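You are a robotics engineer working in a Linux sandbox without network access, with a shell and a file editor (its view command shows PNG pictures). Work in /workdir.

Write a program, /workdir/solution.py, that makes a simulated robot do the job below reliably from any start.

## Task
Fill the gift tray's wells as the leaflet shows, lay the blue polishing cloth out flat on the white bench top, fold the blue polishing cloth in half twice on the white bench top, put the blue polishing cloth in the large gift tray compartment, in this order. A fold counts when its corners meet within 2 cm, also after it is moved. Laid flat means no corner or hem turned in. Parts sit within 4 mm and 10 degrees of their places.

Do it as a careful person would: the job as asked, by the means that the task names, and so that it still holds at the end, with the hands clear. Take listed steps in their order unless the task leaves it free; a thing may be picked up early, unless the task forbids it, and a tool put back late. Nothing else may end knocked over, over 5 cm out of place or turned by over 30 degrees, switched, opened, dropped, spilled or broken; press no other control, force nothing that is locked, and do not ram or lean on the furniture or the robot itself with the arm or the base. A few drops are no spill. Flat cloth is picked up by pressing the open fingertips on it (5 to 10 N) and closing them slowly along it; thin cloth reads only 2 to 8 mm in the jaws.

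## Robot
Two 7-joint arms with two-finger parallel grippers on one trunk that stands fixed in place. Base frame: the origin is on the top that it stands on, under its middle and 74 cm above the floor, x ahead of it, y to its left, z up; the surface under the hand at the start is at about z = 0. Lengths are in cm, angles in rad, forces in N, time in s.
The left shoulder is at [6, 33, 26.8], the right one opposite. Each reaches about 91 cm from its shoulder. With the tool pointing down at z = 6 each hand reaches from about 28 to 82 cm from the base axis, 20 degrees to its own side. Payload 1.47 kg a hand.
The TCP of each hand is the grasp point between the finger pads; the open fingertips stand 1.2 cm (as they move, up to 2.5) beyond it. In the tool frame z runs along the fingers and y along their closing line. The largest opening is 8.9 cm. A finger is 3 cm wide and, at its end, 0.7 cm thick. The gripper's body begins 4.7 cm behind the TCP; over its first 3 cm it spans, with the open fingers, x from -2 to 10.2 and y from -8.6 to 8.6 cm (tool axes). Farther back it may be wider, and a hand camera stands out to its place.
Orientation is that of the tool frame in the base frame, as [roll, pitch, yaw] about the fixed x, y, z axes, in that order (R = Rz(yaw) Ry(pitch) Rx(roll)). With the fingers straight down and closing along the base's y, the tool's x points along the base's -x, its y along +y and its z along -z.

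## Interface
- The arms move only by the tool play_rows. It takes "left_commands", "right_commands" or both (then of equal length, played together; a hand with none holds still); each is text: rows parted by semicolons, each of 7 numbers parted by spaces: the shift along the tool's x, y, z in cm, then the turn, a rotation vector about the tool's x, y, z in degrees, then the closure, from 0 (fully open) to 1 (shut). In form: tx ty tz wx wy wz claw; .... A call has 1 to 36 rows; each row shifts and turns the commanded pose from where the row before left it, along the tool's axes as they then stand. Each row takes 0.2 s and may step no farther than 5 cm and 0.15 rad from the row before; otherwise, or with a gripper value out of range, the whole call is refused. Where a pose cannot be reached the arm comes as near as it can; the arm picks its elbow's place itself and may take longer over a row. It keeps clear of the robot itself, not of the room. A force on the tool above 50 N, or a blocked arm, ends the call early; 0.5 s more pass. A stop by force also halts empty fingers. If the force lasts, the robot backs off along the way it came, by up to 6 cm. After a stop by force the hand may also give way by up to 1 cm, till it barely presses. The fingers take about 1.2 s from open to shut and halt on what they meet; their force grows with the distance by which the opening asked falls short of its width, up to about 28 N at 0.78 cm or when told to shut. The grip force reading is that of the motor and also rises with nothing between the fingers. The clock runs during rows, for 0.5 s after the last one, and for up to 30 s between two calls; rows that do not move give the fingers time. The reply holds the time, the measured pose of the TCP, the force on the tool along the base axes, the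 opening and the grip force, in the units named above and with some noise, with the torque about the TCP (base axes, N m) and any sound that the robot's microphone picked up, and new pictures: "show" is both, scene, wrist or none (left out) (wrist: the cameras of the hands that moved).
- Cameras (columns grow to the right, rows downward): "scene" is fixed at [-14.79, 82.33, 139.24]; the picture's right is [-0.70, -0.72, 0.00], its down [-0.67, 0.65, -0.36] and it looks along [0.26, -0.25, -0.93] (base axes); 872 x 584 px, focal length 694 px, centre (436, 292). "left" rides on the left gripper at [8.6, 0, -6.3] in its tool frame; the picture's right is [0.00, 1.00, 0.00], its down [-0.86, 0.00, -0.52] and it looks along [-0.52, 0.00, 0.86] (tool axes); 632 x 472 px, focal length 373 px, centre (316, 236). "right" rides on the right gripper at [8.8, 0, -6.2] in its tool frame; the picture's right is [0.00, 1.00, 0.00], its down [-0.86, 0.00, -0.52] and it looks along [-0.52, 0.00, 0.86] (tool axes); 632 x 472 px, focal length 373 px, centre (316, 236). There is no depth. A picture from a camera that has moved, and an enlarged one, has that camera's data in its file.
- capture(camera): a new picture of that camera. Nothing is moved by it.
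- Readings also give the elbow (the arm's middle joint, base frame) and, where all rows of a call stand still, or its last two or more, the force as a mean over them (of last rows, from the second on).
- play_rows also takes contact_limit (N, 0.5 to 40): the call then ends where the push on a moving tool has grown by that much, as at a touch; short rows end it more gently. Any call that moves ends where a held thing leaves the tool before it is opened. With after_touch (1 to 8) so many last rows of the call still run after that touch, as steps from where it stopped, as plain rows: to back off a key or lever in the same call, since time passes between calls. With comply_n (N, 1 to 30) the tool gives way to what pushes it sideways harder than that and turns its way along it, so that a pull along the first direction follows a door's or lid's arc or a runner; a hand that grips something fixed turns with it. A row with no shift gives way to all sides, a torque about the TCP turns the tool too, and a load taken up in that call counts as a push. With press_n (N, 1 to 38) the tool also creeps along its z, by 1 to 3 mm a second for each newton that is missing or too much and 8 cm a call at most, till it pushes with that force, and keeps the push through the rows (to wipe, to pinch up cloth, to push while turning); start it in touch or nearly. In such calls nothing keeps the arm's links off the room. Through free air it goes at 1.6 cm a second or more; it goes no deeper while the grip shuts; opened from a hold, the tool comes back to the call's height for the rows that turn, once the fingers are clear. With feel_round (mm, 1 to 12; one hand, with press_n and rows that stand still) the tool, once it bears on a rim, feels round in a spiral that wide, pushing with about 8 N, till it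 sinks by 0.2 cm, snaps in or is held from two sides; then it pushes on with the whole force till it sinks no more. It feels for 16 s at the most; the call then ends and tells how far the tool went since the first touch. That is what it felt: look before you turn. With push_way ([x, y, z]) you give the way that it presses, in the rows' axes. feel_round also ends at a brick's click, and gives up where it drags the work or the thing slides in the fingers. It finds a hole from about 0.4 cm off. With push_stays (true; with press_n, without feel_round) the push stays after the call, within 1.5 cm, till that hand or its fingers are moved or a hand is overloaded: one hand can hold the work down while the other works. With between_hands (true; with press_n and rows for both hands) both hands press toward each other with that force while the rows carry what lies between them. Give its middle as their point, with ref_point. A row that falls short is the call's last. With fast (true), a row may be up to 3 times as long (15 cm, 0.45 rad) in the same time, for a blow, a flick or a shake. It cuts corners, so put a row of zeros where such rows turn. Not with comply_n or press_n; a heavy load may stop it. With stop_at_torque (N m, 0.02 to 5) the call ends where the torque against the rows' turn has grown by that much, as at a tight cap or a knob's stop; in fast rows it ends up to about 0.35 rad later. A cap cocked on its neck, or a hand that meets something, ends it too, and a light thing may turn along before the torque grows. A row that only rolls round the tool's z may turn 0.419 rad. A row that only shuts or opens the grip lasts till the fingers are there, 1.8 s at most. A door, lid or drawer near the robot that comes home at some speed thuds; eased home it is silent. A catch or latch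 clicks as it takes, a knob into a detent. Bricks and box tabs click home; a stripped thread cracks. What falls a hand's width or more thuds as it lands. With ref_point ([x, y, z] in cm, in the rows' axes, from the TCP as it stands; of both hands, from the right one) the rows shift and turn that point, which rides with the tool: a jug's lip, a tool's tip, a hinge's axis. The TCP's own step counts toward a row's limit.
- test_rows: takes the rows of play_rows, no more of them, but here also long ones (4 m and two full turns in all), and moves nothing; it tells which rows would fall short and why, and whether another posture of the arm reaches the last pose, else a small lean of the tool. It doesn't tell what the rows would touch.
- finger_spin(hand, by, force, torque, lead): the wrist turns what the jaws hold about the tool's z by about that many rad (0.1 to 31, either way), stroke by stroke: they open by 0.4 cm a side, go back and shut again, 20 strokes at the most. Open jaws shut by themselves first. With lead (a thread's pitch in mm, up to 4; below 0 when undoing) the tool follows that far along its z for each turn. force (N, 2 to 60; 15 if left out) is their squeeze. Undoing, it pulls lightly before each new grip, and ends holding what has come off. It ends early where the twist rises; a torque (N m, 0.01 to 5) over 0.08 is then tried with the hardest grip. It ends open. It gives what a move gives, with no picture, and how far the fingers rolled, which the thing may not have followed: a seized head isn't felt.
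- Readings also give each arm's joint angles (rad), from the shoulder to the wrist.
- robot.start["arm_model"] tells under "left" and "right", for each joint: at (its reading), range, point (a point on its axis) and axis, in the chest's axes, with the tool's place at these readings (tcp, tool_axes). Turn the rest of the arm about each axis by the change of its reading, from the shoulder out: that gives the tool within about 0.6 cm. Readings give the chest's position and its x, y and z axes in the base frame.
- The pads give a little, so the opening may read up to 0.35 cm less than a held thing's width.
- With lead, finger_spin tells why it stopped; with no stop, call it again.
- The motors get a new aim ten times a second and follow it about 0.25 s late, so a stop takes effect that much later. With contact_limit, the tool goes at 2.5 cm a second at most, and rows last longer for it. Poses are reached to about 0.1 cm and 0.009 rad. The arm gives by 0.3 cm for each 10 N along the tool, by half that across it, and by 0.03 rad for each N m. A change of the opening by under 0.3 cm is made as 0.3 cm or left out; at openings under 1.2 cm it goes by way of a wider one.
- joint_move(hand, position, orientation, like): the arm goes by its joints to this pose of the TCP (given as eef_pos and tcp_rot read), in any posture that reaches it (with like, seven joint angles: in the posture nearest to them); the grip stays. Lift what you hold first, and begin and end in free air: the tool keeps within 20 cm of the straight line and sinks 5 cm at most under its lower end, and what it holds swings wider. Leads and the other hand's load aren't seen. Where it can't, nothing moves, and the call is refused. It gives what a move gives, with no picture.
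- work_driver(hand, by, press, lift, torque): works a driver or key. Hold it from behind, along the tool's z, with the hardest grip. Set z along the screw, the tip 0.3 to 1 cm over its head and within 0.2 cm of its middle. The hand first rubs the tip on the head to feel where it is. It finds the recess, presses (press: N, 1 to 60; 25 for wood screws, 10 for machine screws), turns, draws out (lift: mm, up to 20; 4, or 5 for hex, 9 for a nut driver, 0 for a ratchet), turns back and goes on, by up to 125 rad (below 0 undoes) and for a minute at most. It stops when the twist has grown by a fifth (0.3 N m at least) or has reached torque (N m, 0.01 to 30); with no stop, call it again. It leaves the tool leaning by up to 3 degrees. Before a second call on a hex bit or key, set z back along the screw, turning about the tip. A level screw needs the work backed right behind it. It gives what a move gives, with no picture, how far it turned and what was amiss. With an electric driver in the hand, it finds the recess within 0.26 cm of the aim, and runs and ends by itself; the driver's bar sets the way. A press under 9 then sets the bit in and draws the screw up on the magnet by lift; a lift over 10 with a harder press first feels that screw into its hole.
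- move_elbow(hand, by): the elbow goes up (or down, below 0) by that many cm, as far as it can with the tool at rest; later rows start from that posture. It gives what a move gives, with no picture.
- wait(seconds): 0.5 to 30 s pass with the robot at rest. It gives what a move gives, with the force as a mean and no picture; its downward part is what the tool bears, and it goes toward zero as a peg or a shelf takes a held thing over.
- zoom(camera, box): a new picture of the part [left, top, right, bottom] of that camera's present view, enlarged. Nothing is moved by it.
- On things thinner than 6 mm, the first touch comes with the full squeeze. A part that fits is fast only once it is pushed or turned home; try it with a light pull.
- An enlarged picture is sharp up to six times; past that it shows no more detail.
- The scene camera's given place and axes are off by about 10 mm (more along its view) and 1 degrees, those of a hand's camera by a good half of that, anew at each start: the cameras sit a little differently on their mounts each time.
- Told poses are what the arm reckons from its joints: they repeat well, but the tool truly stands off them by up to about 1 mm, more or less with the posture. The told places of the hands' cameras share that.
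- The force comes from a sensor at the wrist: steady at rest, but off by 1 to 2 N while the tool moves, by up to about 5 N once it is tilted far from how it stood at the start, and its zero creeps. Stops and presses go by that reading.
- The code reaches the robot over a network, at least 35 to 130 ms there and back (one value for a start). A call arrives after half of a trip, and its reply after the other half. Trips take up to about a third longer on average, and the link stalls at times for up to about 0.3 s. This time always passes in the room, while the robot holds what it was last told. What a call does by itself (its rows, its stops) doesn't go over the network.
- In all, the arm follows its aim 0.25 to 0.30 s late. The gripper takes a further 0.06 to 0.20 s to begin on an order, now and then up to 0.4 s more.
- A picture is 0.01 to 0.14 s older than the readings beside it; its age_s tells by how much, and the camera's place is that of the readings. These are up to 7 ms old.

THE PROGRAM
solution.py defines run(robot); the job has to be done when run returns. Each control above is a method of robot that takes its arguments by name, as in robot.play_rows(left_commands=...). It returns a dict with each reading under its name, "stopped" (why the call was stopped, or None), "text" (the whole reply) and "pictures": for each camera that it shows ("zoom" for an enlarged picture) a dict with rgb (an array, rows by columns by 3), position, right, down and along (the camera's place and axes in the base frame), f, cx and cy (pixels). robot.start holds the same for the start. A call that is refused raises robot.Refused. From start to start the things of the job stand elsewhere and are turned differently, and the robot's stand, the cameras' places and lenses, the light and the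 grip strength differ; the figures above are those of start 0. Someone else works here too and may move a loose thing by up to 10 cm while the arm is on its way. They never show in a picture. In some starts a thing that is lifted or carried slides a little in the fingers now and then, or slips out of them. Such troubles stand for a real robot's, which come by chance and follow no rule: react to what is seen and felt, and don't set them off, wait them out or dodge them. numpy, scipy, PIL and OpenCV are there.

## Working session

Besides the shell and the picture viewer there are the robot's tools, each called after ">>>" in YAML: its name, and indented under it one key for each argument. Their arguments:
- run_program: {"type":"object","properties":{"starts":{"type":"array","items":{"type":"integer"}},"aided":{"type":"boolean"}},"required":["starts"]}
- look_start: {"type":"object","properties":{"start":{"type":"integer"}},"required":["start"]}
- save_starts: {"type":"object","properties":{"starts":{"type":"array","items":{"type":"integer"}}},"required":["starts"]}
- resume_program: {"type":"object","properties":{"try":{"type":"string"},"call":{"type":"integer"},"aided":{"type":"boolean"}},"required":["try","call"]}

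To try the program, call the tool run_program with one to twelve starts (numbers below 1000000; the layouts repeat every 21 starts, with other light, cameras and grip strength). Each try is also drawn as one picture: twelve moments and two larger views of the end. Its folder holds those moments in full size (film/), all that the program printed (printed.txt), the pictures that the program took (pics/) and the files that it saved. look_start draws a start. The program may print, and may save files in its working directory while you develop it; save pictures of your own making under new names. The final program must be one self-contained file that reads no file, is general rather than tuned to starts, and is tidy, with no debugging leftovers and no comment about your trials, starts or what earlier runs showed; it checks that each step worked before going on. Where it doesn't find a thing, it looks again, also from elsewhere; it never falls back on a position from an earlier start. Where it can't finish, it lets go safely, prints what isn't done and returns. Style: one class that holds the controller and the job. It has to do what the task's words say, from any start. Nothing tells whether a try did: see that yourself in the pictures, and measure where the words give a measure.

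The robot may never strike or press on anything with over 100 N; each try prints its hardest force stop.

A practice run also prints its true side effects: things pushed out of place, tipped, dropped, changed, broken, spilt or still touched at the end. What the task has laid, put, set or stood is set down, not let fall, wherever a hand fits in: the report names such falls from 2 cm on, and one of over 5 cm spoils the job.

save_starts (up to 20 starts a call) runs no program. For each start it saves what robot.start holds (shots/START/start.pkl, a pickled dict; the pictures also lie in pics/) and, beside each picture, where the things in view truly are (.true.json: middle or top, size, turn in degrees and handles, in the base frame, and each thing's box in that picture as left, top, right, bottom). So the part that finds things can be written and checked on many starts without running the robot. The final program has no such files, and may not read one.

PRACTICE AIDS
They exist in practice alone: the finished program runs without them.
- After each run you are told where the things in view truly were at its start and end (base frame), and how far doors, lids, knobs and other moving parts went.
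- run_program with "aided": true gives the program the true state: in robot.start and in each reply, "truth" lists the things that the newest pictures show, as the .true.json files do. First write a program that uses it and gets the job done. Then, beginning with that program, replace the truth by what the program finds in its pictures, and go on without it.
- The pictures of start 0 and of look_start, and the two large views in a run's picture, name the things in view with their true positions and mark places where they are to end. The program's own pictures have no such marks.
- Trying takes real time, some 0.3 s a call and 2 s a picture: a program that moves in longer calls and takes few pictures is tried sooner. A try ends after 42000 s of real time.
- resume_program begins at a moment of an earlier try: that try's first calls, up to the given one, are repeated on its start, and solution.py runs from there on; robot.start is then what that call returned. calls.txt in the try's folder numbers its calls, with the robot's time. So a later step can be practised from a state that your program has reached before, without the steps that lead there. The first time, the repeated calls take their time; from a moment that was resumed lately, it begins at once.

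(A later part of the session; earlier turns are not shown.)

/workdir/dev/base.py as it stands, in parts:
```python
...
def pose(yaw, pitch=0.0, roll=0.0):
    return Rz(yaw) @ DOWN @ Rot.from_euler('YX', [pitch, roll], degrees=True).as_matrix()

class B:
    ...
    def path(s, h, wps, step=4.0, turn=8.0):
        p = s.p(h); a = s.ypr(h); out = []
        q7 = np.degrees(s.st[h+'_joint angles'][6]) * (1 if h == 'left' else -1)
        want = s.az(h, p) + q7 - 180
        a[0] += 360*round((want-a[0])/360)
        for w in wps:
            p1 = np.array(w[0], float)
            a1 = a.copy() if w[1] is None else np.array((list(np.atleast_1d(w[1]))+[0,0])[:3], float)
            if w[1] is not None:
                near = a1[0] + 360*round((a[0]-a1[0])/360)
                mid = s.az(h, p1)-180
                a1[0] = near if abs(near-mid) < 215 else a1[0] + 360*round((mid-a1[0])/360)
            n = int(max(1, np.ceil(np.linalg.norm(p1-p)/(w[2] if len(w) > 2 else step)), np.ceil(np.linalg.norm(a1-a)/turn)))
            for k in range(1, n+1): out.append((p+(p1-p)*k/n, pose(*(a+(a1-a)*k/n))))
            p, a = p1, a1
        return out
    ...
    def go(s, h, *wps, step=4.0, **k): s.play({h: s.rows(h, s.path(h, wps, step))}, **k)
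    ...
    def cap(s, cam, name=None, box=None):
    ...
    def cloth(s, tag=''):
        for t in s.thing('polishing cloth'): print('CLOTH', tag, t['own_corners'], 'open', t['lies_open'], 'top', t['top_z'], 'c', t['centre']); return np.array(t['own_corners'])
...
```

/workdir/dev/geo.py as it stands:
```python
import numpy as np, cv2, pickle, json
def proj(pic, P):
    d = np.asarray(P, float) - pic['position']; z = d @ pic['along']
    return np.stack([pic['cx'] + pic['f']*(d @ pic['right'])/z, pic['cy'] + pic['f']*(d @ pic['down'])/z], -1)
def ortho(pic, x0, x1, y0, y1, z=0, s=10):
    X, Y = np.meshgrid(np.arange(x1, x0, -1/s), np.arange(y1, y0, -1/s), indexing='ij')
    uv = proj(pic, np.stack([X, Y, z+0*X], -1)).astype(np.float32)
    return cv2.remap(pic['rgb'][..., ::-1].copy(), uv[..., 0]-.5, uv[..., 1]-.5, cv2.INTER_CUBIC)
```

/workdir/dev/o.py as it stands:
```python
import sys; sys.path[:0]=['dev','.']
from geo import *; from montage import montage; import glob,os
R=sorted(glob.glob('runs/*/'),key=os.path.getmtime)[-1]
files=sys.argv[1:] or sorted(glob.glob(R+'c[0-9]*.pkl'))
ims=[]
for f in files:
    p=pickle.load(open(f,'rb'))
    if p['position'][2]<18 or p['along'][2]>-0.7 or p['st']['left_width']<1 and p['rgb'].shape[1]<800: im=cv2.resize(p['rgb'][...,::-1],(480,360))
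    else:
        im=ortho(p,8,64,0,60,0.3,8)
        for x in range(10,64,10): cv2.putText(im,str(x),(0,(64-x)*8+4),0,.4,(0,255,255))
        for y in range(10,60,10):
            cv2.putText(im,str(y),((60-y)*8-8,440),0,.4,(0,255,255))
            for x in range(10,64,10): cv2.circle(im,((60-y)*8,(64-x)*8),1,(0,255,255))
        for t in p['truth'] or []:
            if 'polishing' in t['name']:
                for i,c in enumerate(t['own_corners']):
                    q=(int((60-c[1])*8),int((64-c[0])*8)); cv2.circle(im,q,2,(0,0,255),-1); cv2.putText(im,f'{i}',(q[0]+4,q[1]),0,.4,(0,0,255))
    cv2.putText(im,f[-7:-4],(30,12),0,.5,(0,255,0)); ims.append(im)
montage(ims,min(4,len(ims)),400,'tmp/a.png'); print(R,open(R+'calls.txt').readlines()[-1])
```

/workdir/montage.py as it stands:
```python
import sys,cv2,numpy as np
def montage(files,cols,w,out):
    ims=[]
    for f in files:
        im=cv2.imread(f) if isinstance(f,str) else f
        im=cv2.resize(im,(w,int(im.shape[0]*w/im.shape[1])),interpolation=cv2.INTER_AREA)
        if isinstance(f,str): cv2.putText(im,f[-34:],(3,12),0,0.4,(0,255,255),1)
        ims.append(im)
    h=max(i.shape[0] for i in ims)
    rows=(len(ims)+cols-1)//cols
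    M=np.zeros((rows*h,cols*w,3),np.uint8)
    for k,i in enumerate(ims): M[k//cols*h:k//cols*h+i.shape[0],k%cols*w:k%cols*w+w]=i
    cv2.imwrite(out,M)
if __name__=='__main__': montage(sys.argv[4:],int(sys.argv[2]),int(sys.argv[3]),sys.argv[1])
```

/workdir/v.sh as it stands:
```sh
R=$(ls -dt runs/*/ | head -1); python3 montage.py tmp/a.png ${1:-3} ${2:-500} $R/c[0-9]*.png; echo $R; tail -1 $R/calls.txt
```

>>> resume_program:
  try: "009_start1"
  call: 106
  aided: true

```text
start 1: the program ran to its end; ended at 204 s after 18 calls; force stops 0; side effects: none; picture: runs/013_start1/film.png
truly, at the start (base frame, cm): gift tray middle [14.2, 76.0, 1.1], turned -89.0 degrees; napkin ring middle [31.1, 48.4, 1.4], turned -72.0 degrees; thimble middle [28.2, 27.5, 1.4], turned -91.0 degrees; napkin ring middle [27.9, 58.0, 1.4], turned -84.0 degrees; pill pot middle [35.2, 41.5, 1.6], turned -100.0 degrees; polish phial middle [37.7, 49.7, 2.6], turned -80.0 degrees; brooch mount middle [17.9, 93.6, 1.3], turned -98.0 degrees; blue polishing cloth middle [19.5, 44.7, 1.6], its own corners [[13.6, 49.4, 0.1], [9.6, 43.4, 1.0], [29.2, 41.0, 0.1], [22.7, 53.4, 0.1]], 26% lying open; white bench top top [29.6, 19.2, 0.0], turned -90.0 degrees; large gift tray compartment top [8.0, 75.9, 0.4], turned -89.0 degrees; yellow t-shirt middle [19.9, -7.1, 3.2], its own corners (two of the hem, then the upper outer ends) [[12.0, -7.5, 0.1], [19.2, -6.7, 0.1], [24.8, -16.9, 0.1], [14.4, 0.6, 0.1]], the middle of its top edge [28.3, -9.3, 0.5], 20% lying open
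truly, at the end (base frame, cm): gift tray middle [14.2, 76.0, 1.1], turned -89.0 degrees; napkin ring middle [20.7, 82.4, 1.9], turned -41.0 degrees; thimble middle [20.6, 76.6, 2.4], turned -59.0 degrees; napkin ring middle [20.9, 69.7, 1.9], turned -52.0 degrees; pill pot middle [26.9, 82.5, 2.1], turned -69.0 degrees; polish phial middle [26.9, 76.1, 3.1], turned -49.0 degrees; brooch mount middle [27.1, 69.8, 1.8], turned 91.0 degrees; blue polishing cloth middle [35.6, 38.3, 1.6], its own corners [[32.2, 40.4, 0.1], [28.2, 29.1, 0.3], [35.5, 43.9, 0.1], [43.3, 43.3, 0.1]], 30% lying open; white bench top top [29.6, 19.2, 0.0], turned -90.0 degrees; yellow t-shirt middle [19.9, -7.1, 3.2], its own corners (two of the hem, then the upper outer ends) [[12.0, -7.5, 0.1], [19.2, -6.7, 0.1], [24.8, -16.9, 0.1], [14.4, 0.6, 0.1]], the middle of its top edge [28.3, -9.3, 0.5], 20% lying open
[14s t=178.2] play right p=[30.11 13.05 21.13] ypr=[76.4  0.   0.1] F=[0.0, 0.0, 0.0] w=8.88 g=0.1 stop=
[15s] cap c01
CLOTH  [[31.7, 24.4, 2.4], [29.4, 16.7, 0.2], [33.2, 31.9, 0.1], [34.4, 48.0, 0.0]] open 0.42 top 3.4 c [33.3, 33.6, 1.1]
[20s t=179.7] play right p=[30.14 13.11 20.82] ypr=[76.4 -0.3 -0. ] F=[0.2, -0.3, 0.4] w=3.0 g=0.0 stop=
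[28s t=181.7] play right p=[30.34 13.25 20.35] ypr=[76.1 -0.5  0.2] F=[0.3, 0.0, 0.4] w=2.95 g=0.0 stop=
[36s t=184.1] play right p=[30.38 13.24 19.37] ypr=[76.1 -0.5  0.2] F=[0.1, 0.0, 0.4] w=0.0 g=22.3 stop=
[37s] cap c02
CLOTH  [[31.7, 24.4, 2.4], [29.4, 16.7, 0.2], [33.2, 31.9, 0.1], [34.4, 48.0, 0.0]] open 0.42 top 3.4 c [33.3, 33.6, 1.1]
[40s t=185.0] play left p=[32.56 47.74  6.05] ypr=[-99.9   0.3  -0.3] F=[0.1, -0.2, 0.5] w=0.29 g=9.0 stop=
[40s t=185.0] play right p=[30.43 13.28 19.52] ypr=[76.  -0.6  0.1] F=[0.1, 0.0, 0.2] w=0.0 g=23.4 stop=
[40s] cap c03
[41s] cap c04
CLOTH  [[31.8, 24.6, 2.4], [29.5, 16.9, 0.2], [33.2, 32.1, 0.1], [30.3, 48.3, 1.2]] open 0.41 top 5.1 c [33.2, 33.8, 1.5]
[70s t=195.6] play left p=[30.26 47.76 19.12] ypr=[-99.9   0.3  -0.3] F=[0.1, 0.4, 0.0] w=0.29 g=9.3 stop=
[70s t=195.6] play right p=[28.86 14.41 24.2 ] ypr=[77.6 -3.1  0.7] F=[0.1, -0.3, -0.2] w=0.0 g=22.9 stop=
[71s] cap c05
CLOTH  [[31.5, 32.2, 1.5], [29.9, 24.2, 0.2], [30.1, 40.9, 0.1], [28.1, 48.5, 14.3]] open 0.3 top 18.0 c [30.6, 39.4, 6.2]
33.26372165505455
[84s t=199.8] play left p=[45.11 40.72  8.85] ypr=[-99.9  -0.5   0.3] F=[0.6, 0.2, 0.0] w=0.29 g=9.6 stop=stopped in row 14 (right hand): the arm was blocked (forearm on someth
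[84s t=199.8] play right p=[37.96  7.93  9.42] ypr=[80.5  0.3 26.9] F=[0.2, -0.1, 0.3] w=0.0 g=22.6 stop=stopped in row 14 (right hand): the arm was blocked (forearm on someth
[84s] cap c06
CLOTH  [[32.2, 40.3, 0.1], [28.2, 29.1, 0.3], [35.5, 43.9, 0.1], [43.5, 41.4, 3.8]] open 0.27 top 8.0 c [35.5, 37.9, 2.5]
[88s t=201.2] play left p=[45.11 40.73  8.85] ypr=[-99.9  -0.5   0.3] F=[0.6, 0.1, 0.1] w=3.55 g=0.1 stop=
[90s t=203.7] play left p=[35.91 37.97 31.95] ypr=[-90.1   0.2  -0.3] F=[0.5, 0.1, 0.0] w=3.55 g=0.0 stop=
[91s] cap c07
CLOTH  [[32.2, 40.4, 0.1], [28.2, 29.1, 0.3], [35.5, 43.9, 0.1], [43.3, 43.3, 0.1]] open 0.3 top 5.5 c [35.6, 38.3, 1.6]
```

```bash
cd /workdir; python3 dev/o.py
```

```text
runs/013_start1/ 124 203.7 s capture
```

View /workdir/tmp/a.png

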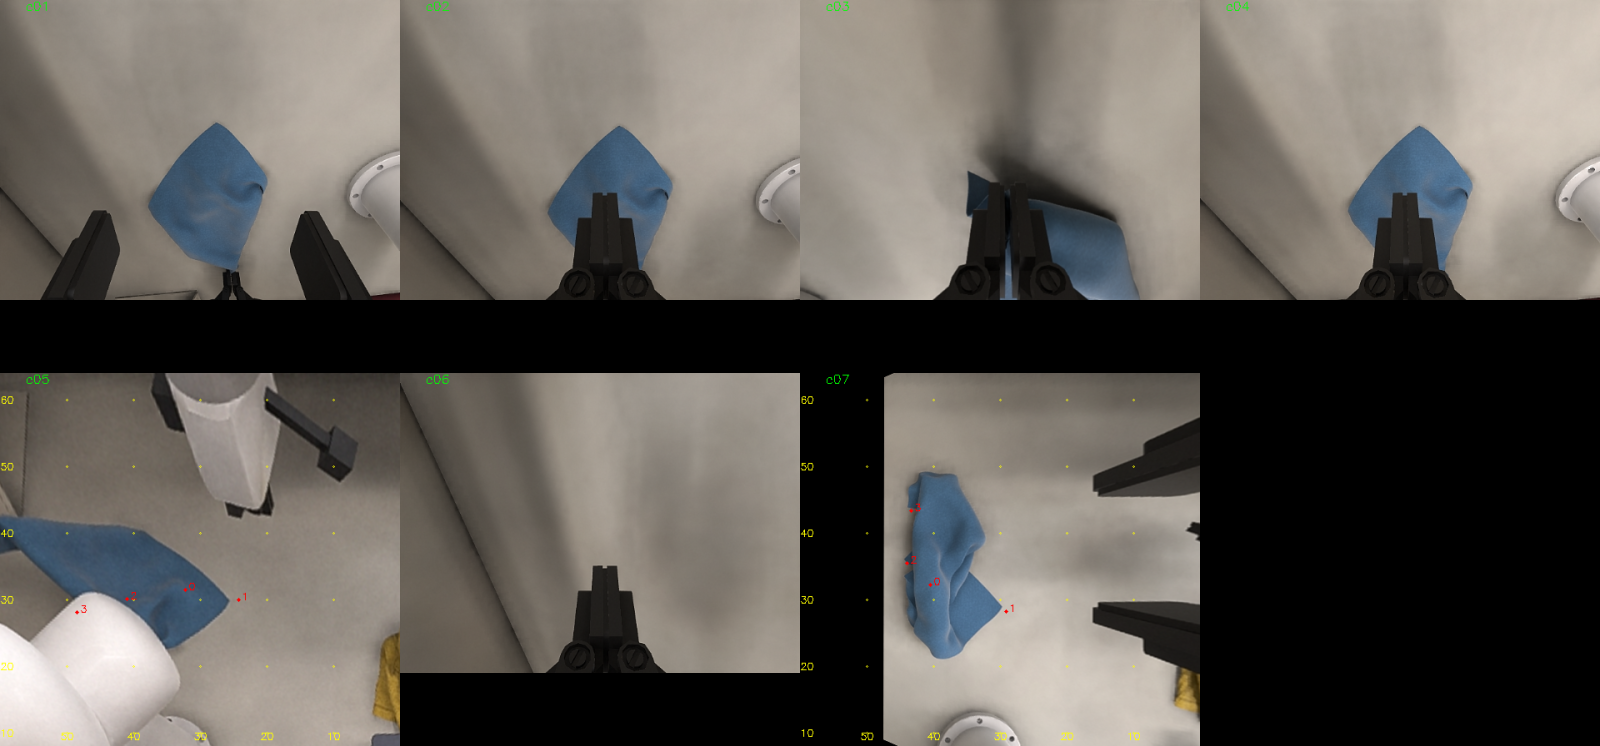

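```bash
cd /workdir; python3 - <<'E'
import pickle
for f in ['c01','c05','c06']:
    st=pickle.load(open(f'runs/013_start1/{f}.pkl','rb'))['st']
    print(f,[l for l in st['text'].split('\n') if not any(k in l for k in ['_eef','_tcp','_force','_moment','_width','chest'])]); print([k for k in st])
E
python3 montage.py tmp/a.png 3 600 runs/013_start1/film/0[2469]*.png runs/013_start1/film/1[01]*.png
```

```text
c01 ['t: 178.2', 'left_joint angles: [-0.784, -0.087, 0.293, 2.824, 0.063, 0.394, 0.848]', 'left_elbow: [8.8, 33.7, 56.4]', 'right_joint angles: [3.061, -0.785, -1.611, 1.813, -0.808, 1.372, -2.84]', 'right_elbow: [27.2, -29.51, 47.41]', 'right hand out of reach, approached as far as the arm can: row 11 (row 11: joint 1 at its end (1 is at the shoulder); short by 1.1 cm and 0.035 rad)', "right joints allow a turn about the tool's z of: [5.934, -0.175]", 'head pan, tilt: [0.182, 1.159]']
['stopped', 'text', 't', 'left_eef_pos', 'left_tcp_rot', 'left_contact_force', 'left_moment', 'left_width', 'left_grip_force', 'left_joint angles', 'left_elbow', 'right_eef_pos', 'right_tcp_rot', 'right_contact_force', 'right_moment', 'right_width', 'right_grip_force', 'right_joint angles', 'right_elbow', 'right hand out of reach, approached as far as the arm can', "right joints allow a turn about the tool's z of", 'chest position', 'chest axes', 'head pan, tilt', 'truth']
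c05 ['t: 195.6', 'left_joint angles: [-0.768, -0.646, 0.206, 2.705, 0.141, 1.068, 0.728]', 'left_elbow: [-3.01, 22.81, 53.3]', 'right_joint angles: [3.058, -0.738, -1.567, 1.796, -0.778, 1.358, -2.848]', 'right_elbow: [26.1, -29.39, 48.5]', "left joints allow a turn about the tool's z of: [5.061, -2.793]", "right joints allow a turn about the tool's z of: [5.76, 0.0]", 'head pan, tilt: [0.182, 1.159]']
['stopped', 'text', 't', 'left_eef_pos', 'left_tcp_rot', 'left_contact_force', 'left_moment', 'left_width', 'left_grip_force', 'left_joint angles', 'left_elbow', 'right_eef_pos', 'right_tcp_rot', 'right_contact_force', 'right_moment', 'right_width', 'right_grip_force', 'right_joint angles', 'right_elbow', "left joints allow a turn about the tool's z of", "right joints allow a turn about the tool's z of", 'chest position', 'chest axes', 'head pan, tilt', 'truth']
c06 ['t: 199.8', 'left_joint angles: [-0.754, 0.009, 0.557, 2.48, 0.0, 0.661, 1.201]', 'left_elbow: [11.41, 34.19, 56.09]', 'right_joint angles: [3.053, -0.827, -1.799, 2.091, -1.415, 1.276, -2.615]', 'right_elbow: [28.7, -29.91, 45.81]', "left joints allow a turn about the tool's z of: [4.189, -1.745]", "right joints allow a turn about the tool's z of: [5.585, -0.349]", 'the right forearm leant on something, up to 43 N', 'head pan, tilt: [0.182, 1.159]', 'hardest press of base, trunk or arm so far: 39 N', 'stops so far: 1', 'stopped in row 14 (right hand): the arm was blocked (forearm on something outside); the commanded pose is now the measured one']
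['stopped', 'text', 't', 'left_eef_pos', 'left_tcp_rot', 'left_contact_force', 'left_moment', 'left_width', 'left_grip_force', 'left_joint angles', 'left_elbow', 'right_eef_pos', 'right_tcp_rot', 'right_contact_force', 'right_moment', 'right_width', 'right_grip_force', 'right_joint angles', 'right_elbow', "left joints allow a turn about the tool's z of", "right joints allow a turn about the tool's z of", 'the right forearm leant on something, up to 43 N', 'chest position', 'chest axes', 'head pan, tilt', 'hardest press of base, trunk or arm so far', 'stops so far', 'stopped in row 14 (right hand)', 'truth']
```

View /workdir/tmp/a.png

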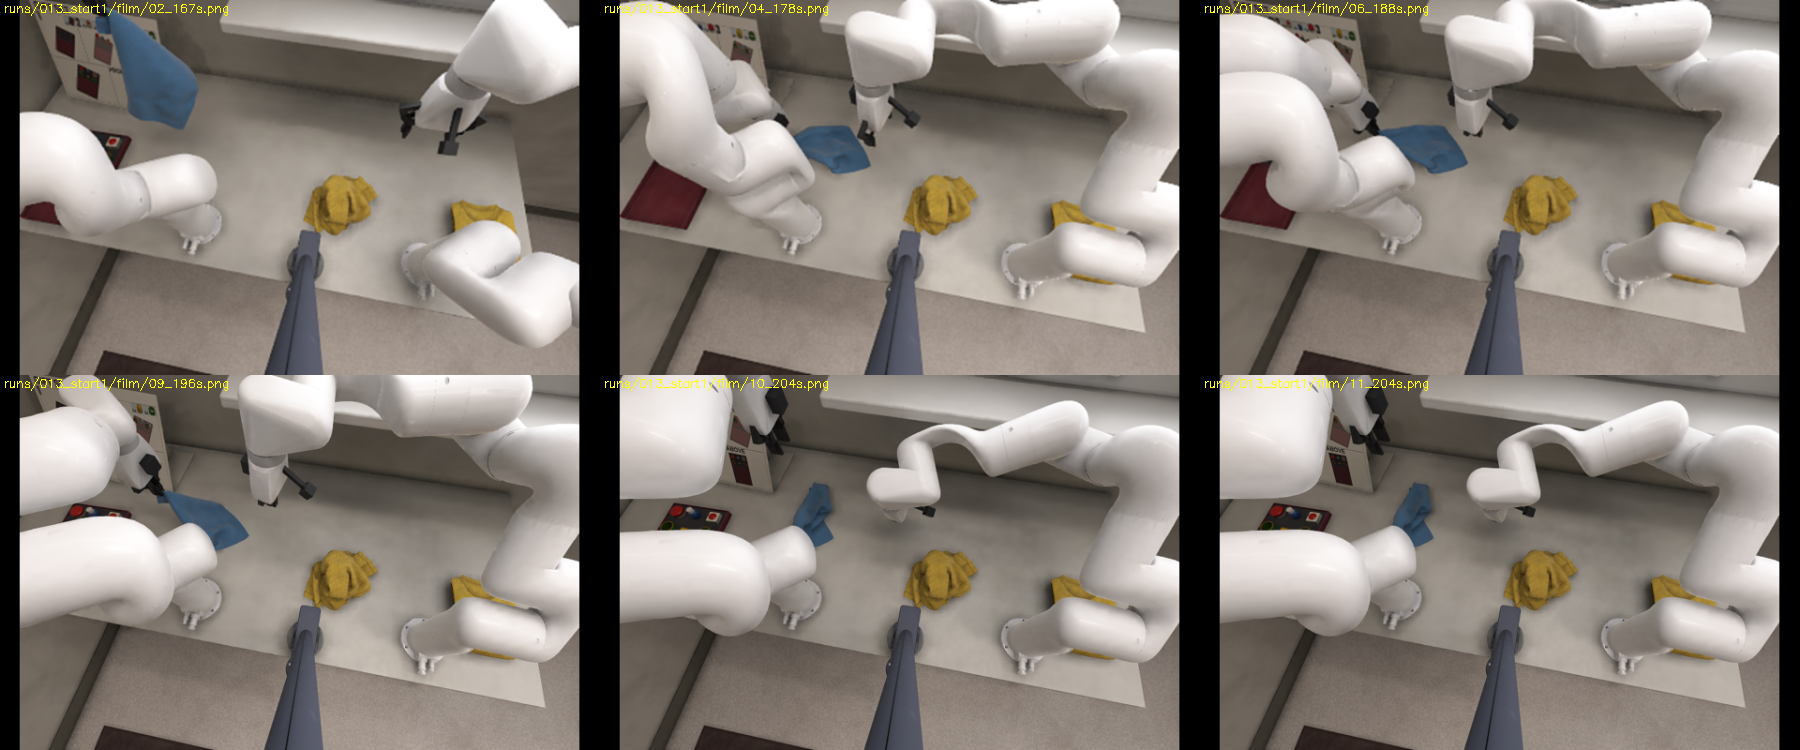

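```bash
cd /workdir; sed -i "s/abs(near-mid) < 215/abs(near-mid) < 178/" dev/base.py; cat > dev/e11.py <<'E'
def run(robot):
    b = B(robot)
    for p, o in [([30, 45, 42], [-60, -25]), ([25, 22, 42], [-45, -20]), ([40, 42, 22], [-70, -50]), ([28, 30, 22], [-40, -45]), ([45, 38, 20], [-200, 0]), ([47, 38, 18], [-270, -30]), ([30, 62, 25], [-290, -10]), ([12, 82, 20], [-265, 0])]:
        b.go('left', (p, o)); b.st = robot.wait(seconds=0.5); print(b.st['left_joint angles']); b.cap('left')
    print(robot.test_rows(left_commands='0 0 -5 0 0 0 0;0 0 0 0 0 -120 0;-40 0 0 0 0 0 0'))
    print(robot.test_rows(left_commands='0 0 -5 0 0 0 0'))
E
cat dev/base.py dev/e11.py > solution.py
```

```text
(no output)
```

>>> resume_program:
  try: "007_start1"
  call: 88
  aided: true

```text
start 1: the program ran to its end; ended at 162 s after 26 calls; force stops 0; side effects: none; picture: runs/014_start1/film.png
truly, at the start (base frame, cm): gift tray middle [14.2, 76.0, 1.1], turned -89.0 degrees; napkin ring middle [31.1, 48.4, 1.4], turned -72.0 degrees; thimble middle [28.2, 27.5, 1.4], turned -91.0 degrees; napkin ring middle [27.9, 58.0, 1.4], turned -84.0 degrees; pill pot middle [35.2, 41.5, 1.6], turned -100.0 degrees; polish phial middle [37.7, 49.7, 2.6], turned -80.0 degrees; brooch mount middle [17.9, 93.6, 1.3], turned -98.0 degrees; blue polishing cloth middle [19.5, 44.7, 1.6], its own corners [[13.6, 49.4, 0.1], [9.6, 43.4, 1.0], [29.2, 41.0, 0.1], [22.7, 53.4, 0.1]], 26% lying open; white bench top top [29.6, 19.2, 0.0], turned -90.0 degrees; large gift tray compartment top [8.0, 75.9, 0.4], turned -89.0 degrees; yellow t-shirt middle [19.9, -7.1, 3.2], its own corners (two of the hem, then the upper outer ends) [[12.0, -7.5, 0.1], [19.2, -6.7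, 0.1], [24.8, -16.9, 0.1], [14.4, 0.6, 0.1]], the middle of its top edge [28.3, -9.3, 0.5], 20% lying open
truly, at the end (base frame, cm): gift tray middle [14.2, 76.0, 1.1], turned -89.0 degrees; napkin ring middle [20.7, 82.4, 1.9], turned -41.0 degrees; thimble middle [20.6, 76.6, 2.4], turned -59.0 degrees; pill pot middle [26.9, 82.5, 2.1], turned -69.0 degrees; polish phial middle [26.9, 76.1, 3.1], turned -49.0 degrees; blue polishing cloth middle [19.5, 44.7, 1.6], its own corners [[13.6, 49.4, 0.1], [9.6, 43.4, 1.0], [29.2, 41.0, 0.1], [22.7, 53.4, 0.1]], 26% lying open; white bench top top [29.6, 19.2, 0.0], turned -90.0 degrees; large gift tray compartment top [8.0, 75.9, 0.4], turned -89.0 degrees; yellow t-shirt middle [19.9, -7.1, 3.2], its own corners (two of the hem, then the upper outer ends) [[12.0, -7.5, 0.1], [19.2, -6.7, 0.1], [24.8, -16.9, 0.1], [14.4, 0.6, 0.1]], the middle of its top edge [28.3, -9.3, 0.5], 20% lying open; folded yellow t-shirt middle [16.7, -49.5, 3.1], turned -89.0 degrees; leaflet middle [52.2, 75.8, 13.3], turned -93.0 degrees; folded yellow t-shirt middle [16.6, -50.3, 1.0], turned -91.0 degrees
 [[12.0, -7.5, 0.1], [19.2, -6.7, 0.1], [24.8, -16.9, 0.1], [14.4, 0.6, 0.1]], 'lies_open': 0.2, 'neck': [28.3, -9.3, 0.5]}, {'name': 'folded yellow t-shirt', 'centre': [16.7, -49.5, 3.1], 'size': [18.9, 22.9, 2.1], 'yaw': -89.0, 'tilt': 0, 'foot_top_z': [2.1, 4.2]}, {'name': 'leaflet', 'centre': [52.2, 75.8, 13.3], 'size': [42.0, 19.3, 26.5], 'yaw': -93.0, 'tilt': 0, 'foot_top_z': [0.0, 26.5]}, {'name': 'folded yellow t-shirt', 'centre': [16.6, -50.3, 1.0], 'size': [18.9, 22.9, 2.1], 'yaw': -91.0, 'tilt': 0, 'foot_top_z': [-0.2, 2.2]}], 'pictures': {}}
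{'stopped': None, 'text': 'every row is in reach', 'every row is in reach': '', 'truth': [{'name': 'gift tray', 'centre': [14.2, 76.0, 1.1], 'size': [20.0, 32.5, 2.2], 'yaw': -89.0, 'tilt': 0, 'foot_top_z': [0.0, 2.2]}, {'name': 'napkin ring', 'centre': [20.7, 82.4, 1.9], 'size': [4.0, 3.8, 2.8], 'yaw': -41.0, 'tilt': 0, 'foot_top_z': [0.5, 3.3]}, {'name': 'thimble', 'centre': [20.6, 76.6, 2.4], 'size': [2.0, 2.0, 2.7], 'yaw': -59.0, 'tilt': 38, 'foot_top_z': [0.6, 4.1]}, {'name': 'pill pot', 'centre': [26.9, 82.5, 2.1], 'size': [4.0, 4.0, 3.1], 'yaw': -69.0, 'tilt': 0, 'foot_top_z': [0.5, 3.6]}, {'name': 'polish phial', 'centre': [26.9, 76.1, 3.1], 'size': [2.6, 2.6, 5.2], 'yaw': -49.0, 'tilt': 0, 'foot_top_z': [0.5, 5.7]}, {'name': 'blue polishing cloth', 'centre': [19.5, 44.7, 1.6], 'corners': [[30.4, 36.7, 0.1], [22.7, 53.4, 0.1], [11.0, 49.1, 1.4], [22.1, 35.5, 2.1]], 'top_z': 6.1, 'own_corners': [[13.6, 49.4, 0.1], [9.6, 43.4, 1.0], [29.2, 41.0, 0.1], [22.7, 53.4, 0.1]], 'lies_open': 0.26}, {'name': 'white bench top', 'top': [29.6, 19.2, 0.0], 'size': [166.5, 68.0], 'yaw': -90.0}, {'name': 'large gift tray compartment', 'top': [8.0, 75.9, 0.4], 'size': [19.0, 19.0], 'yaw': -89.0}, {'name': 'yellow t-shirt', 'centre': [19.9, -7.1, 3.2], 'corners': [[29.8, -11.5, 0.2], [12.8, 2.9, 0.4], [9.8, -2.0, 0.4], [24.6, -18.8, 0.8]], 'top_z': 11.1, 'own_corners': [[12.0, -7.5, 0.1], [19.2, -6.7, 0.1], [24.8, -16.9, 0.1], [14.4, 0.6, 0.1]], 'lies_open': 0.2, 'neck': [28.3, -9.3, 0.5]}, {'name': 'folded yellow t-shirt', 'centre': [16.7, -49.5, 3.1], 'size': [18.9, 22.9, 2.1], 'yaw': -89.0, 'tilt': 0, 'foot_top_z': [2.1, 4.2]}, {'name': 'leaflet', 'centre': [52.2, 75.8, 13.3], 'size': [42.0, 19.3, 26.5], 'yaw': -93.0, 'tilt': 0, 'foot_top_z': [0.0, 26.5]}, {'name': 'folded yellow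 t-shirt', 'centre': [16.6, -50.3, 1.0], 'size': [18.9, 22.9, 2.1], 'yaw': -91.0, 'tilt': 0, 'foot_top_z': [-0.2, 2.2]}], 'pictures': {}}
```

```bash
cd /workdir; sh v.sh 3 632
```

```text
runs/014_start1/
114 161.5 s test_rows
```

View /workdir/tmp/a.png

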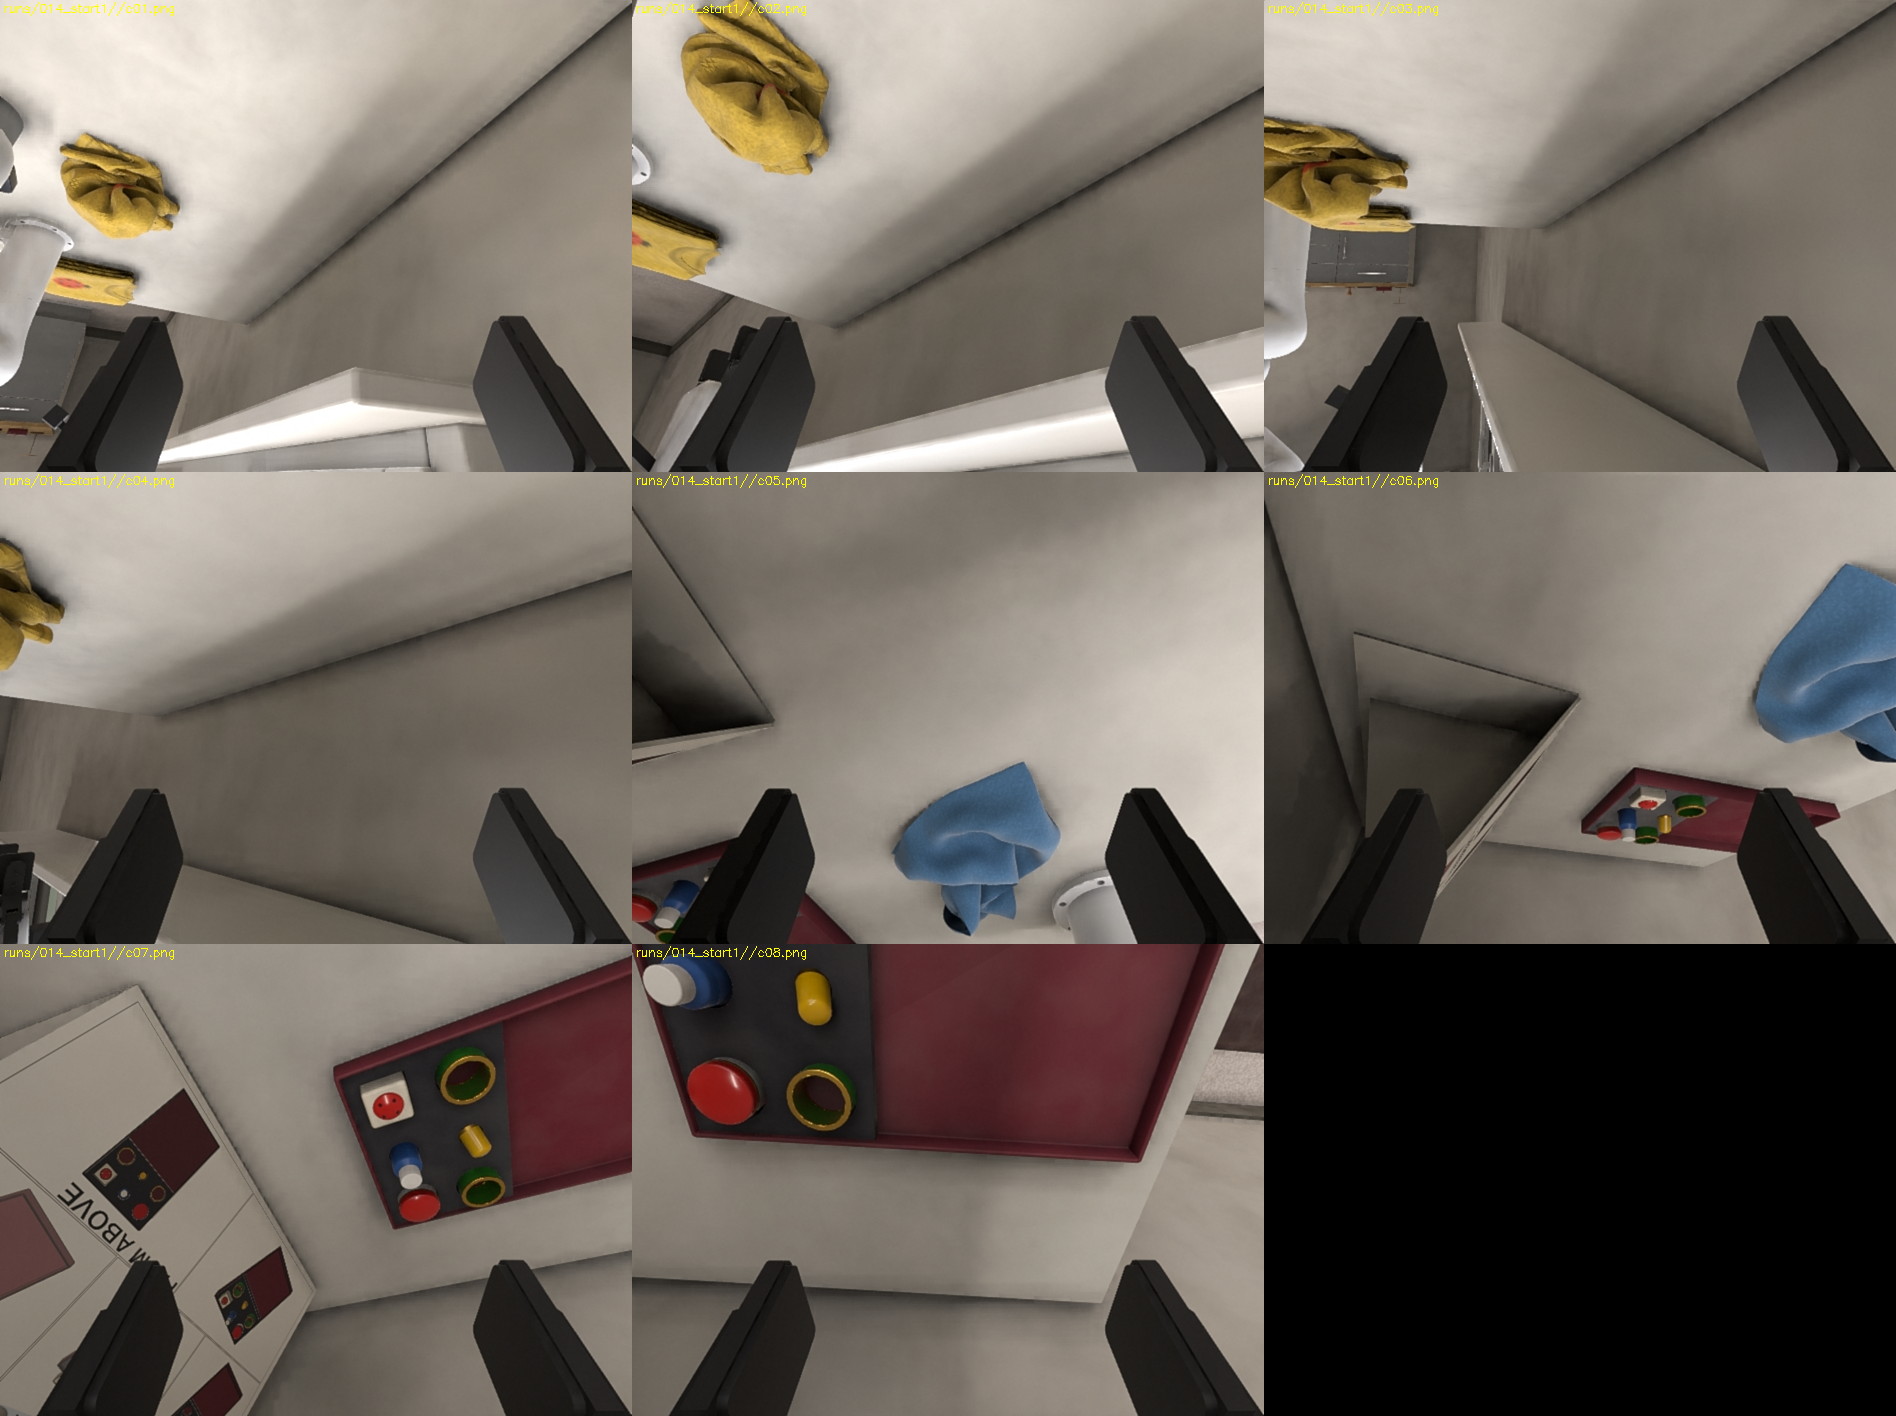

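```bash
cd /workdir; cut -c1-330 runs/014_start1/printed.txt | grep -v cap | cut -c1-330 | tail -2 | head -1; python3 - <<'E'
import sys; sys.path[:0]=['dev','.']
from geo import *
from scipy.spatial.transform import Rotation as Rot
cal=np.r_[-0.26,0.05,0,np.radians([-0.5,-0.5,0.2])]
def ray(n,uv):
    p=pickle.load(open(f'runs/014_start1/{n}.pkl','rb')); C=np.stack([p['right'],p['down'],p['along']],1)
    return p['position']+C@cal[:3], C@Rot.from_rotvec(cal[3:]).apply([(uv[0]-316)/p['f'],(uv[1]-236)/p['f'],1])
A=[];B=[]
for n,uv in [('c01',(357,367)),('c01',(180,437)),('c02',(632,331)),('c02',(168,441)),('c03',(194,326)),('c03',(230,470))]:
    o,d=ray(n,uv); m=np.array([d[2],-d[0]]); m/=np.linalg.norm(m); A.append(m); B.append(m@o[[0,2]])
x=np.linalg.lstsq(np.array(A),np.array(B),rcond=None)[0]; print('edge x,z',x,np.array(A)@x-B)
for uv in [(357,367),(355,400)]:
    o,d=ray('c01',uv); print(o+d*(x[0]-o[0])/d[0])
for n,uv in [('c05',(142,249)),('c06',(315,222)),('c06',(90,161)),('c07',(137,42)),('c07',(316,346)),('c08',(470,360)),('c08',(10,333))]:
    o,d=ray(n,uv); print(n,(o-d*o[2]/d[2]).round(1))
for n,uv in [('c06',(178,420)),('c07',(0,142))]:
    o,d=ray(n,uv); m=np.array([np.cos(np.radians(87)),np.sin(np.radians(87)),0]); t=(m@[52.2,75.8,0]-21-m@o)/(m@d); print(o+d*t)
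E
```

```text
{'stopped': None, 'text': 'every row is in reach', 'every row is in reach': '', 'truth': [{'name': 'gift tray', 'centre': [14.2, 76.0, 1.1], 'size': [20.0, 32.5, 2.2], 'yaw': -89.0, 'tilt': 0, 'foot_top_z': [0.0, 2.2]}, {'name': 'napkin ring', 'centre': [20.7, 82.4, 1.9], 'size': [4.0, 3.8, 2.8], 'yaw': -41.0, 'tilt': 0, 'foot_t
edge x,z [42.16402106 36.45780255] [ 0.10926531  0.4212797   0.24706289 -0.70993571 -0.76666254  0.77511588]
[42.16402106 29.44998032 36.57658615]
[42.16402106 28.95857309 38.89528779]
c05 [41.9 55.6  0. ]
c06 [41.8 55.4  0. ]
c06 [61.  54.7  0. ]
c07 [42.  55.5 -0. ]
c07 [44.1 98.   0. ]
c08 [ -5.5 103.5   0. ]
c08 [ 41.1 103.6   0. ]
[50.17735421 54.87718311 17.74066369]
[41.83584136 55.31434327 15.67788572]
```

```bash
cd /workdir; mkdir -p src; cat > src/00_head.py <<'E'
"""Pack a gift set: seat six parts in the tray, then spread, fold and stow the cloth.

Lengths are in cm and angles in degrees. A hand pose is the vector
[x, y, z, yaw, lean_x, lean_y]: yaw is the heading that the hand's camera looks along,
and lean is the way and the angle by which the wrist leans from upright.
"""
from types import SimpleNamespace

import cv2
import numpy as np
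from scipy.optimize import least_squares
from scipy.spatial.transform import Rotation

# The robot.
LEFT, RIGHT = "left", "right"
SHOULDER = {LEFT: np.array([6.0, 33.0, 26.8]), RIGHT: np.array([6.0, -33.0, 26.8])}
UPPER_ARM, UPPER_CRANK = 29.77, 10.16
FOREARM, FORE_CRANK = 35.12, 12.75
WRIST_OFFSET, TOOL_LENGTH = 7.6, 24.7
OPEN = 8.9
CAMERA_MOUNT = np.array([8.7, 0.0, -6.3])

# The fixed room: walls and the window sill that overhangs the bench.
BACK_WALL_X, SIDE_WALL_Y, FRONT_EDGE_X = 63.6, 103.0, -4.4
SILL = np.array([[42.0, -200.0, 36.3], [70.0, 29.7, 39.6]])
E
cat > src/10_geom.py <<'E'


def unit(v):
    v = np.asarray(v, float)
    return v / np.maximum(np.linalg.norm(v, axis=-1, keepdims=True), 1e-9)


def length(v):
    return np.linalg.norm(v, axis=-1)


def heading(v):
    v = np.asarray(v, float)
    return np.degrees(np.arctan2(v[..., 1], v[..., 0]))


def toward(angle):
    return np.stack([np.cos(np.radians(angle)), np.sin(np.radians(angle))], -1)


def wrap(angle, period=360.0):
    return (angle + period / 2) % period - period / 2


def turned(points, angle):
    return np.asarray(points, float) @ np.array([toward(angle), toward(angle + 90)])


def pose_at(xy, z, yaw, lean=(0.0, 0.0)):
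    return np.array([xy[0], xy[1], z, yaw, lean[0], lean[1]], float)


def raised(pose, z):
    return pose_at(pose, z, pose[3], pose[4:])


def axes_of(poses):
    """The tool's axes (as columns) for one pose or an array of them."""
    poses = np.asarray(poses, float)
    zero = np.zeros_like(poses[..., 0])
    lean = Rotation.from_rotvec(np.stack([-poses[..., 5], poses[..., 4], zero], -1), degrees=True)
    spin = Rotation.from_rotvec(np.stack([zero, zero, poses[..., 3]], -1), degrees=True)
    return (lean * spin).as_matrix() * [-1.0, 1.0, -1.0]


def pose_of(position, axes):
    up = -axes[:, 2]
    lean = unit(up[:2]) * np.degrees(np.arctan2(length(up[:2]), up[2]))
    spin = axes_of(pose_at(position, 0, 0, lean)).T @ axes
    return pose_at(position, position[2], -heading(spin[:, 0]), lean)


def fingertip(width):
    """How far the fingertips stand beyond the TCP at this opening."""
    return np.sqrt(5.5 ** 2 - (width / 2 - 0.8) ** 2) - 2.94


def box_distance(points, low, high):
    """Signed distance to an axis-parallel box."""
    beyond = np.maximum(np.asarray(low) - points, points - np.asarray(high))
    return length(np.maximum(beyond, 0)) + np.minimum(beyond.max(-1), 0)


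def posture(hand, poses):
    """The elbow-up posture for each pose: joint places, joint angles and room to the limits."""
    axes = axes_of(poses)
    along = axes[..., 2]
    flange = poses[:, :3] - TOOL_LENGTH * along
    outward = unit(flange - SHOULDER[hand])
    for _ in range(8):
        wrist = flange - WRIST_OFFSET * outward
        span = wrist - SHOULDER[hand]
        reach = np.clip(length(span), 8.0, UPPER_ARM + FOREARM - 0.01)
        level = unit(span * [1, 1, 0])
        rise = np.arctan2(span[:, 2], length(span[:, :2]))
        upper = rise + np.arccos((reach ** 2 + UPPER_ARM ** 2 - FOREARM ** 2) / (2 * reach * UPPER_ARM))
        fore = rise - np.arccos((reach ** 2 + FOREARM ** 2 - UPPER_ARM ** 2) / (2 * reach * FOREARM))
        fore -= np.radians(FORE_CRANK)
        shaft = level * np.cos(fore)[:, None] + np.outer(np.sin(fore), [0, 0, 1])
        hinge = unit(np.cross(shaft, along))
        outward = np.cross(along, hinge)
    side = np.cross([0, 0, 1], level)
    elbow = SHOULDER[hand] + UPPER_ARM * (level * np.cos(upper)[:, None] + np.outer(np.sin(upper), [0, 0, 1]))
    mirror = -1.0 if hand == LEFT else 1.0
    pitch = np.pi / 2 - upper - np.radians(UPPER_CRANK)
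    twist = np.arctan2((np.cross(side, hinge) * shaft).sum(1), (side * hinge).sum(1))
    bend = np.arccos(np.clip((shaft * along).sum(1), -1, 1))
    spin = -heading(np.einsum("nij,ni->nj", axes, outward) * [1, -1, 1])
    wound = poses[:, 3] - heading(span) + 180
    spin = wound + wrap(spin - wound)
    joints = np.stack([mirror * np.radians(heading(span)), pitch, 0 * pitch, np.pi / 2 - fore - pitch,
                       -mirror * twist, bend, -mirror * np.radians(spin)], 1)
    room = np.min([length(span) - 14.0, 64.0 - length(span), (170 - abs(spin)) / 5,
                   (bend - 0.15) * 20, (1.4 - abs(twist)) * 10], 0)
    return SimpleNamespace(axes=axes, flange=flange, wrist=wrist, elbow=elbow, shaft=shaft,
                           hinge=hinge, side=side, joints=joints, room=room)


def body_spheres(hand, poses, width):
    """Spheres that cover hand and forearm: centres (pose, sphere, 3), radii and the joints' room."""
    arm = posture(hand, poses)
    tip, half = fingertip(width), width / 2
    tool = [[*CAMERA_MOUNT, 2.3], [5.5, 0, -10, 1.5], [0, 0, -16, 4.4], [0, 0, -20, 4.4], [0, 0, -23.5, 4.4]]
    for s in (-1, 1):
        tool += [[x, s * (half + 0.3), tip - 0.5, 0.5] for x in (-1.1, 0, 1.1)]
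        tool += [[x, s * (half + 0.5), tip - 2.2, 0.8] for x in (-0.8, 0.8)]
        tool += [[0, s * (half + 0.9), tip - 4.4, 1.6], [0, s * (half + 2.2), tip - 7, 2.0], [0, s * 2.0, -11, 4.0]]
    tool = np.array(tool)
    links = [(arm.wrist, 4.8), ((arm.wrist + arm.flange) / 2, 4.6), (arm.wrist - 5 * arm.hinge, 4.6),
             (arm.wrist - 5 * arm.hinge - 7 * arm.shaft, 4.6), (arm.wrist - 2 * arm.hinge - 13 * arm.shaft, 4.8),
             (arm.wrist - 19 * arm.shaft, 5.0), (arm.wrist - 26 * arm.shaft, 5.2),
             (arm.wrist - 33 * arm.shaft, 5.2), (arm.elbow, 6.5)]
    centres = np.concatenate([poses[:, None, :3] + tool[:, :3] @ arm.axes.transpose(0, 2, 1),
                              np.stack([centre for centre, _ in links], 1)], 1)
    return centres, np.r_[tool[:, 3], [radius for _, radius in links]], arm.room
E
python3 - <<'E'
import sys; sys.path[:0]=['dev','.']
from geo import *; from montage import montage
exec(open('src/00_head.py').read()+open('src/10_geom.py').read())
np.set_printoptions(precision=2,suppress=True)
ims=[]
for f in ['shots/4/start.pkl','shots/3/start.pkl','runs/004_start0/c09.pkl','runs/011_start1/c03.pkl','runs/014_start1/c03.pkl','runs/014_start1/c06.pkl','runs/008_start1/c05.pkl']:
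    d=pickle.load(open(f,'rb')); st=d.get('st',d); pic=d['pictures']['scene'] if 'pictures' in d else d
    im=pic['rgb'][...,::-1].copy()
    for h in (LEFT,RIGHT):
        R=Rotation.from_euler('xyz',st[h+'_tcp_rot']).as_matrix(); p=pose_of(st[h+'_eef_pos'],R); assert abs(axes_of(p)-R).max()<1e-6
        a=heading(p[:2]-SHOULDER[h][:2])-180; p[3]=a+wrap(p[3]-a)
        A=posture(h,p[None]); print(h,p,A.joints[0],np.array(st[h+'_joint angles']),A.elbow[0],st[h+'_elbow'])
        C,r,_=body_spheres(h,p[None],st[h+'_width'])
        for c,rr in zip(C[0],r):
            z=(c-pic['position'])@pic['along']
            if z>5: cv2.circle(im,tuple(proj(pic,c).astype(int).tolist()),int(rr*pic['f']/z),(0,0,255),1)
    if im.shape[1]>800: ims.append(im)
montage(ims,2,750,'tmp/a.png')
E
```

```text
left [ 6.85 73.02 34.7   0.09  0.   -0.02] [-1.55 -0.26 -0.    1.97  0.    1.43  1.59] [-1.52 -0.26 -0.03  1.97 -0.01  1.43  1.6 ] [ 5.95 30.42 56.46] [5.7, 30.4, 56.51]
right [31.56  5.54 28.4   0.02  0.   -0.03] [ 0.99 -0.05 -0.    1.94 -0.    1.26 -2.16] [ 0.91 -0.05  0.08  1.94  0.01  1.26 -2.16] [  8.03 -29.95  56.34] [7.9, -29.89, 56.3]
left [ 6.84 73.06 32.63 -0.03  0.    0.02] [-1.55 -0.27 -0.    2.03 -0.    1.37  1.59] [-1.51 -0.27 -0.04  2.04 -0.01  1.37  1.6 ] [ 5.94 30.37 56.45] [5.61, 30.41, 56.51]
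right [32.03  0.07 28.44  0.09 -0.11 -0.09] [ 0.9  -0.2  -0.    2.09  0.    1.25 -2.24] [ 0.79 -0.2   0.1   2.09  0.02  1.25 -2.26] [  5.67 -33.41  56.57] [5.2, -33.11, 56.59]
left [  30.05   45.02   24.96 -159.88  -14.33   -5.35] [-0.49 -1.01 -0.    2.8  -0.04  1.08 -0.15] [-0.59 -1.01  0.08  2.81  0.13  1.09 -0.23] [-13.45  22.63  46.82] [-12.08, 20.31, 46.69]
right [31.6   5.26 30.76  0.03 -0.    0.02] [ 0.98 -0.07 -0.    1.88  0.    1.32 -2.16] [ 0.9  -0.07  0.08  1.89  0.01  1.32 -2.16] [  7.85 -30.23  56.38] [7.69, -30.2, 56.41]
left [ 54.08  24.03   3.25 -99.67  -0.03   0.01] [0.18 0.38 0.   2.17 0.   0.59 1.59] [-0.26  0.42  0.44  2.16 -0.31  0.62  1.8 ] [21.49 30.11 52.06] [22.4, 35.0, 51.59]
right [ 30.06 -21.95  28.     0.32   0.12  -0.09] [ 0.43 -0.75 -0.    2.52 -0.    1.38 -2.72] [ 0.7  -0.77 -0.2   2.52 -0.14  1.39 -2.56] [ -8.74 -39.73  51.77] [-6.11, -44.7, 51.41]
left [ 39.97  41.95  22.19 -69.84 -17.23  46.72] [-0.75 -0.18 -0.    2.4  -0.79  1.41  0.84] [-0.61 -0.18 -0.13  2.41  0.78  1.4   0.85] [ 5.85 32.86 56.57] [5.39, 33.41, 56.59]
right [ 30.03 -20.    28.01  -0.02  -0.11  -0.15] [ 0.49 -0.72 -0.    2.5  -0.    1.36 -2.65] [ 0.69 -0.73 -0.15  2.5  -0.1   1.36 -2.54] [ -7.61 -40.35  52.23] [-5.6, -43.7, 52.1]
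left [  46.96   39.3    19.37 -249.24    6.82  -20.09] [ 0.02 -0.05 -0.    2.21  0.38  1.14 -1.  ] [-0.19 -0.05  0.21  2.21 -0.37  1.14 -1.01] [ 9.69 32.92 56.34] [9.7, 32.6, 56.31]
right [ 30.02 -20.01  28.01  -0.09  -0.11  -0.15] [ 0.49 -0.72 -0.    2.5  -0.    1.36 -2.65] [ 0.69 -0.73 -0.15  2.5  -0.1   1.36 -2.54] [ -7.63 -40.35  52.23] [-5.6, -43.7, 52.1]
left [  32.08   45.14   47.9  -100.02    0.39    0.34] [-0.44 -0.49 -0.    1.76 -0.    1.88  0.96] [-0.48 -0.49  0.03  1.76  0.02  1.88  0.94] [-2.21 29.16 55.16] [-1.99, 28.7, 55.2]
right [  30.06    5.01   25.03 -270.31   -0.15  -54.89] [ 0.85 -0.4  -0.    2.62 -1.43  0.57  1.28] [-0.02 -0.56  0.73  2.62  1.61  0.96  1.26] [  1.75 -37.85  55.86] [-6.09, -29.3, 53.68]
```

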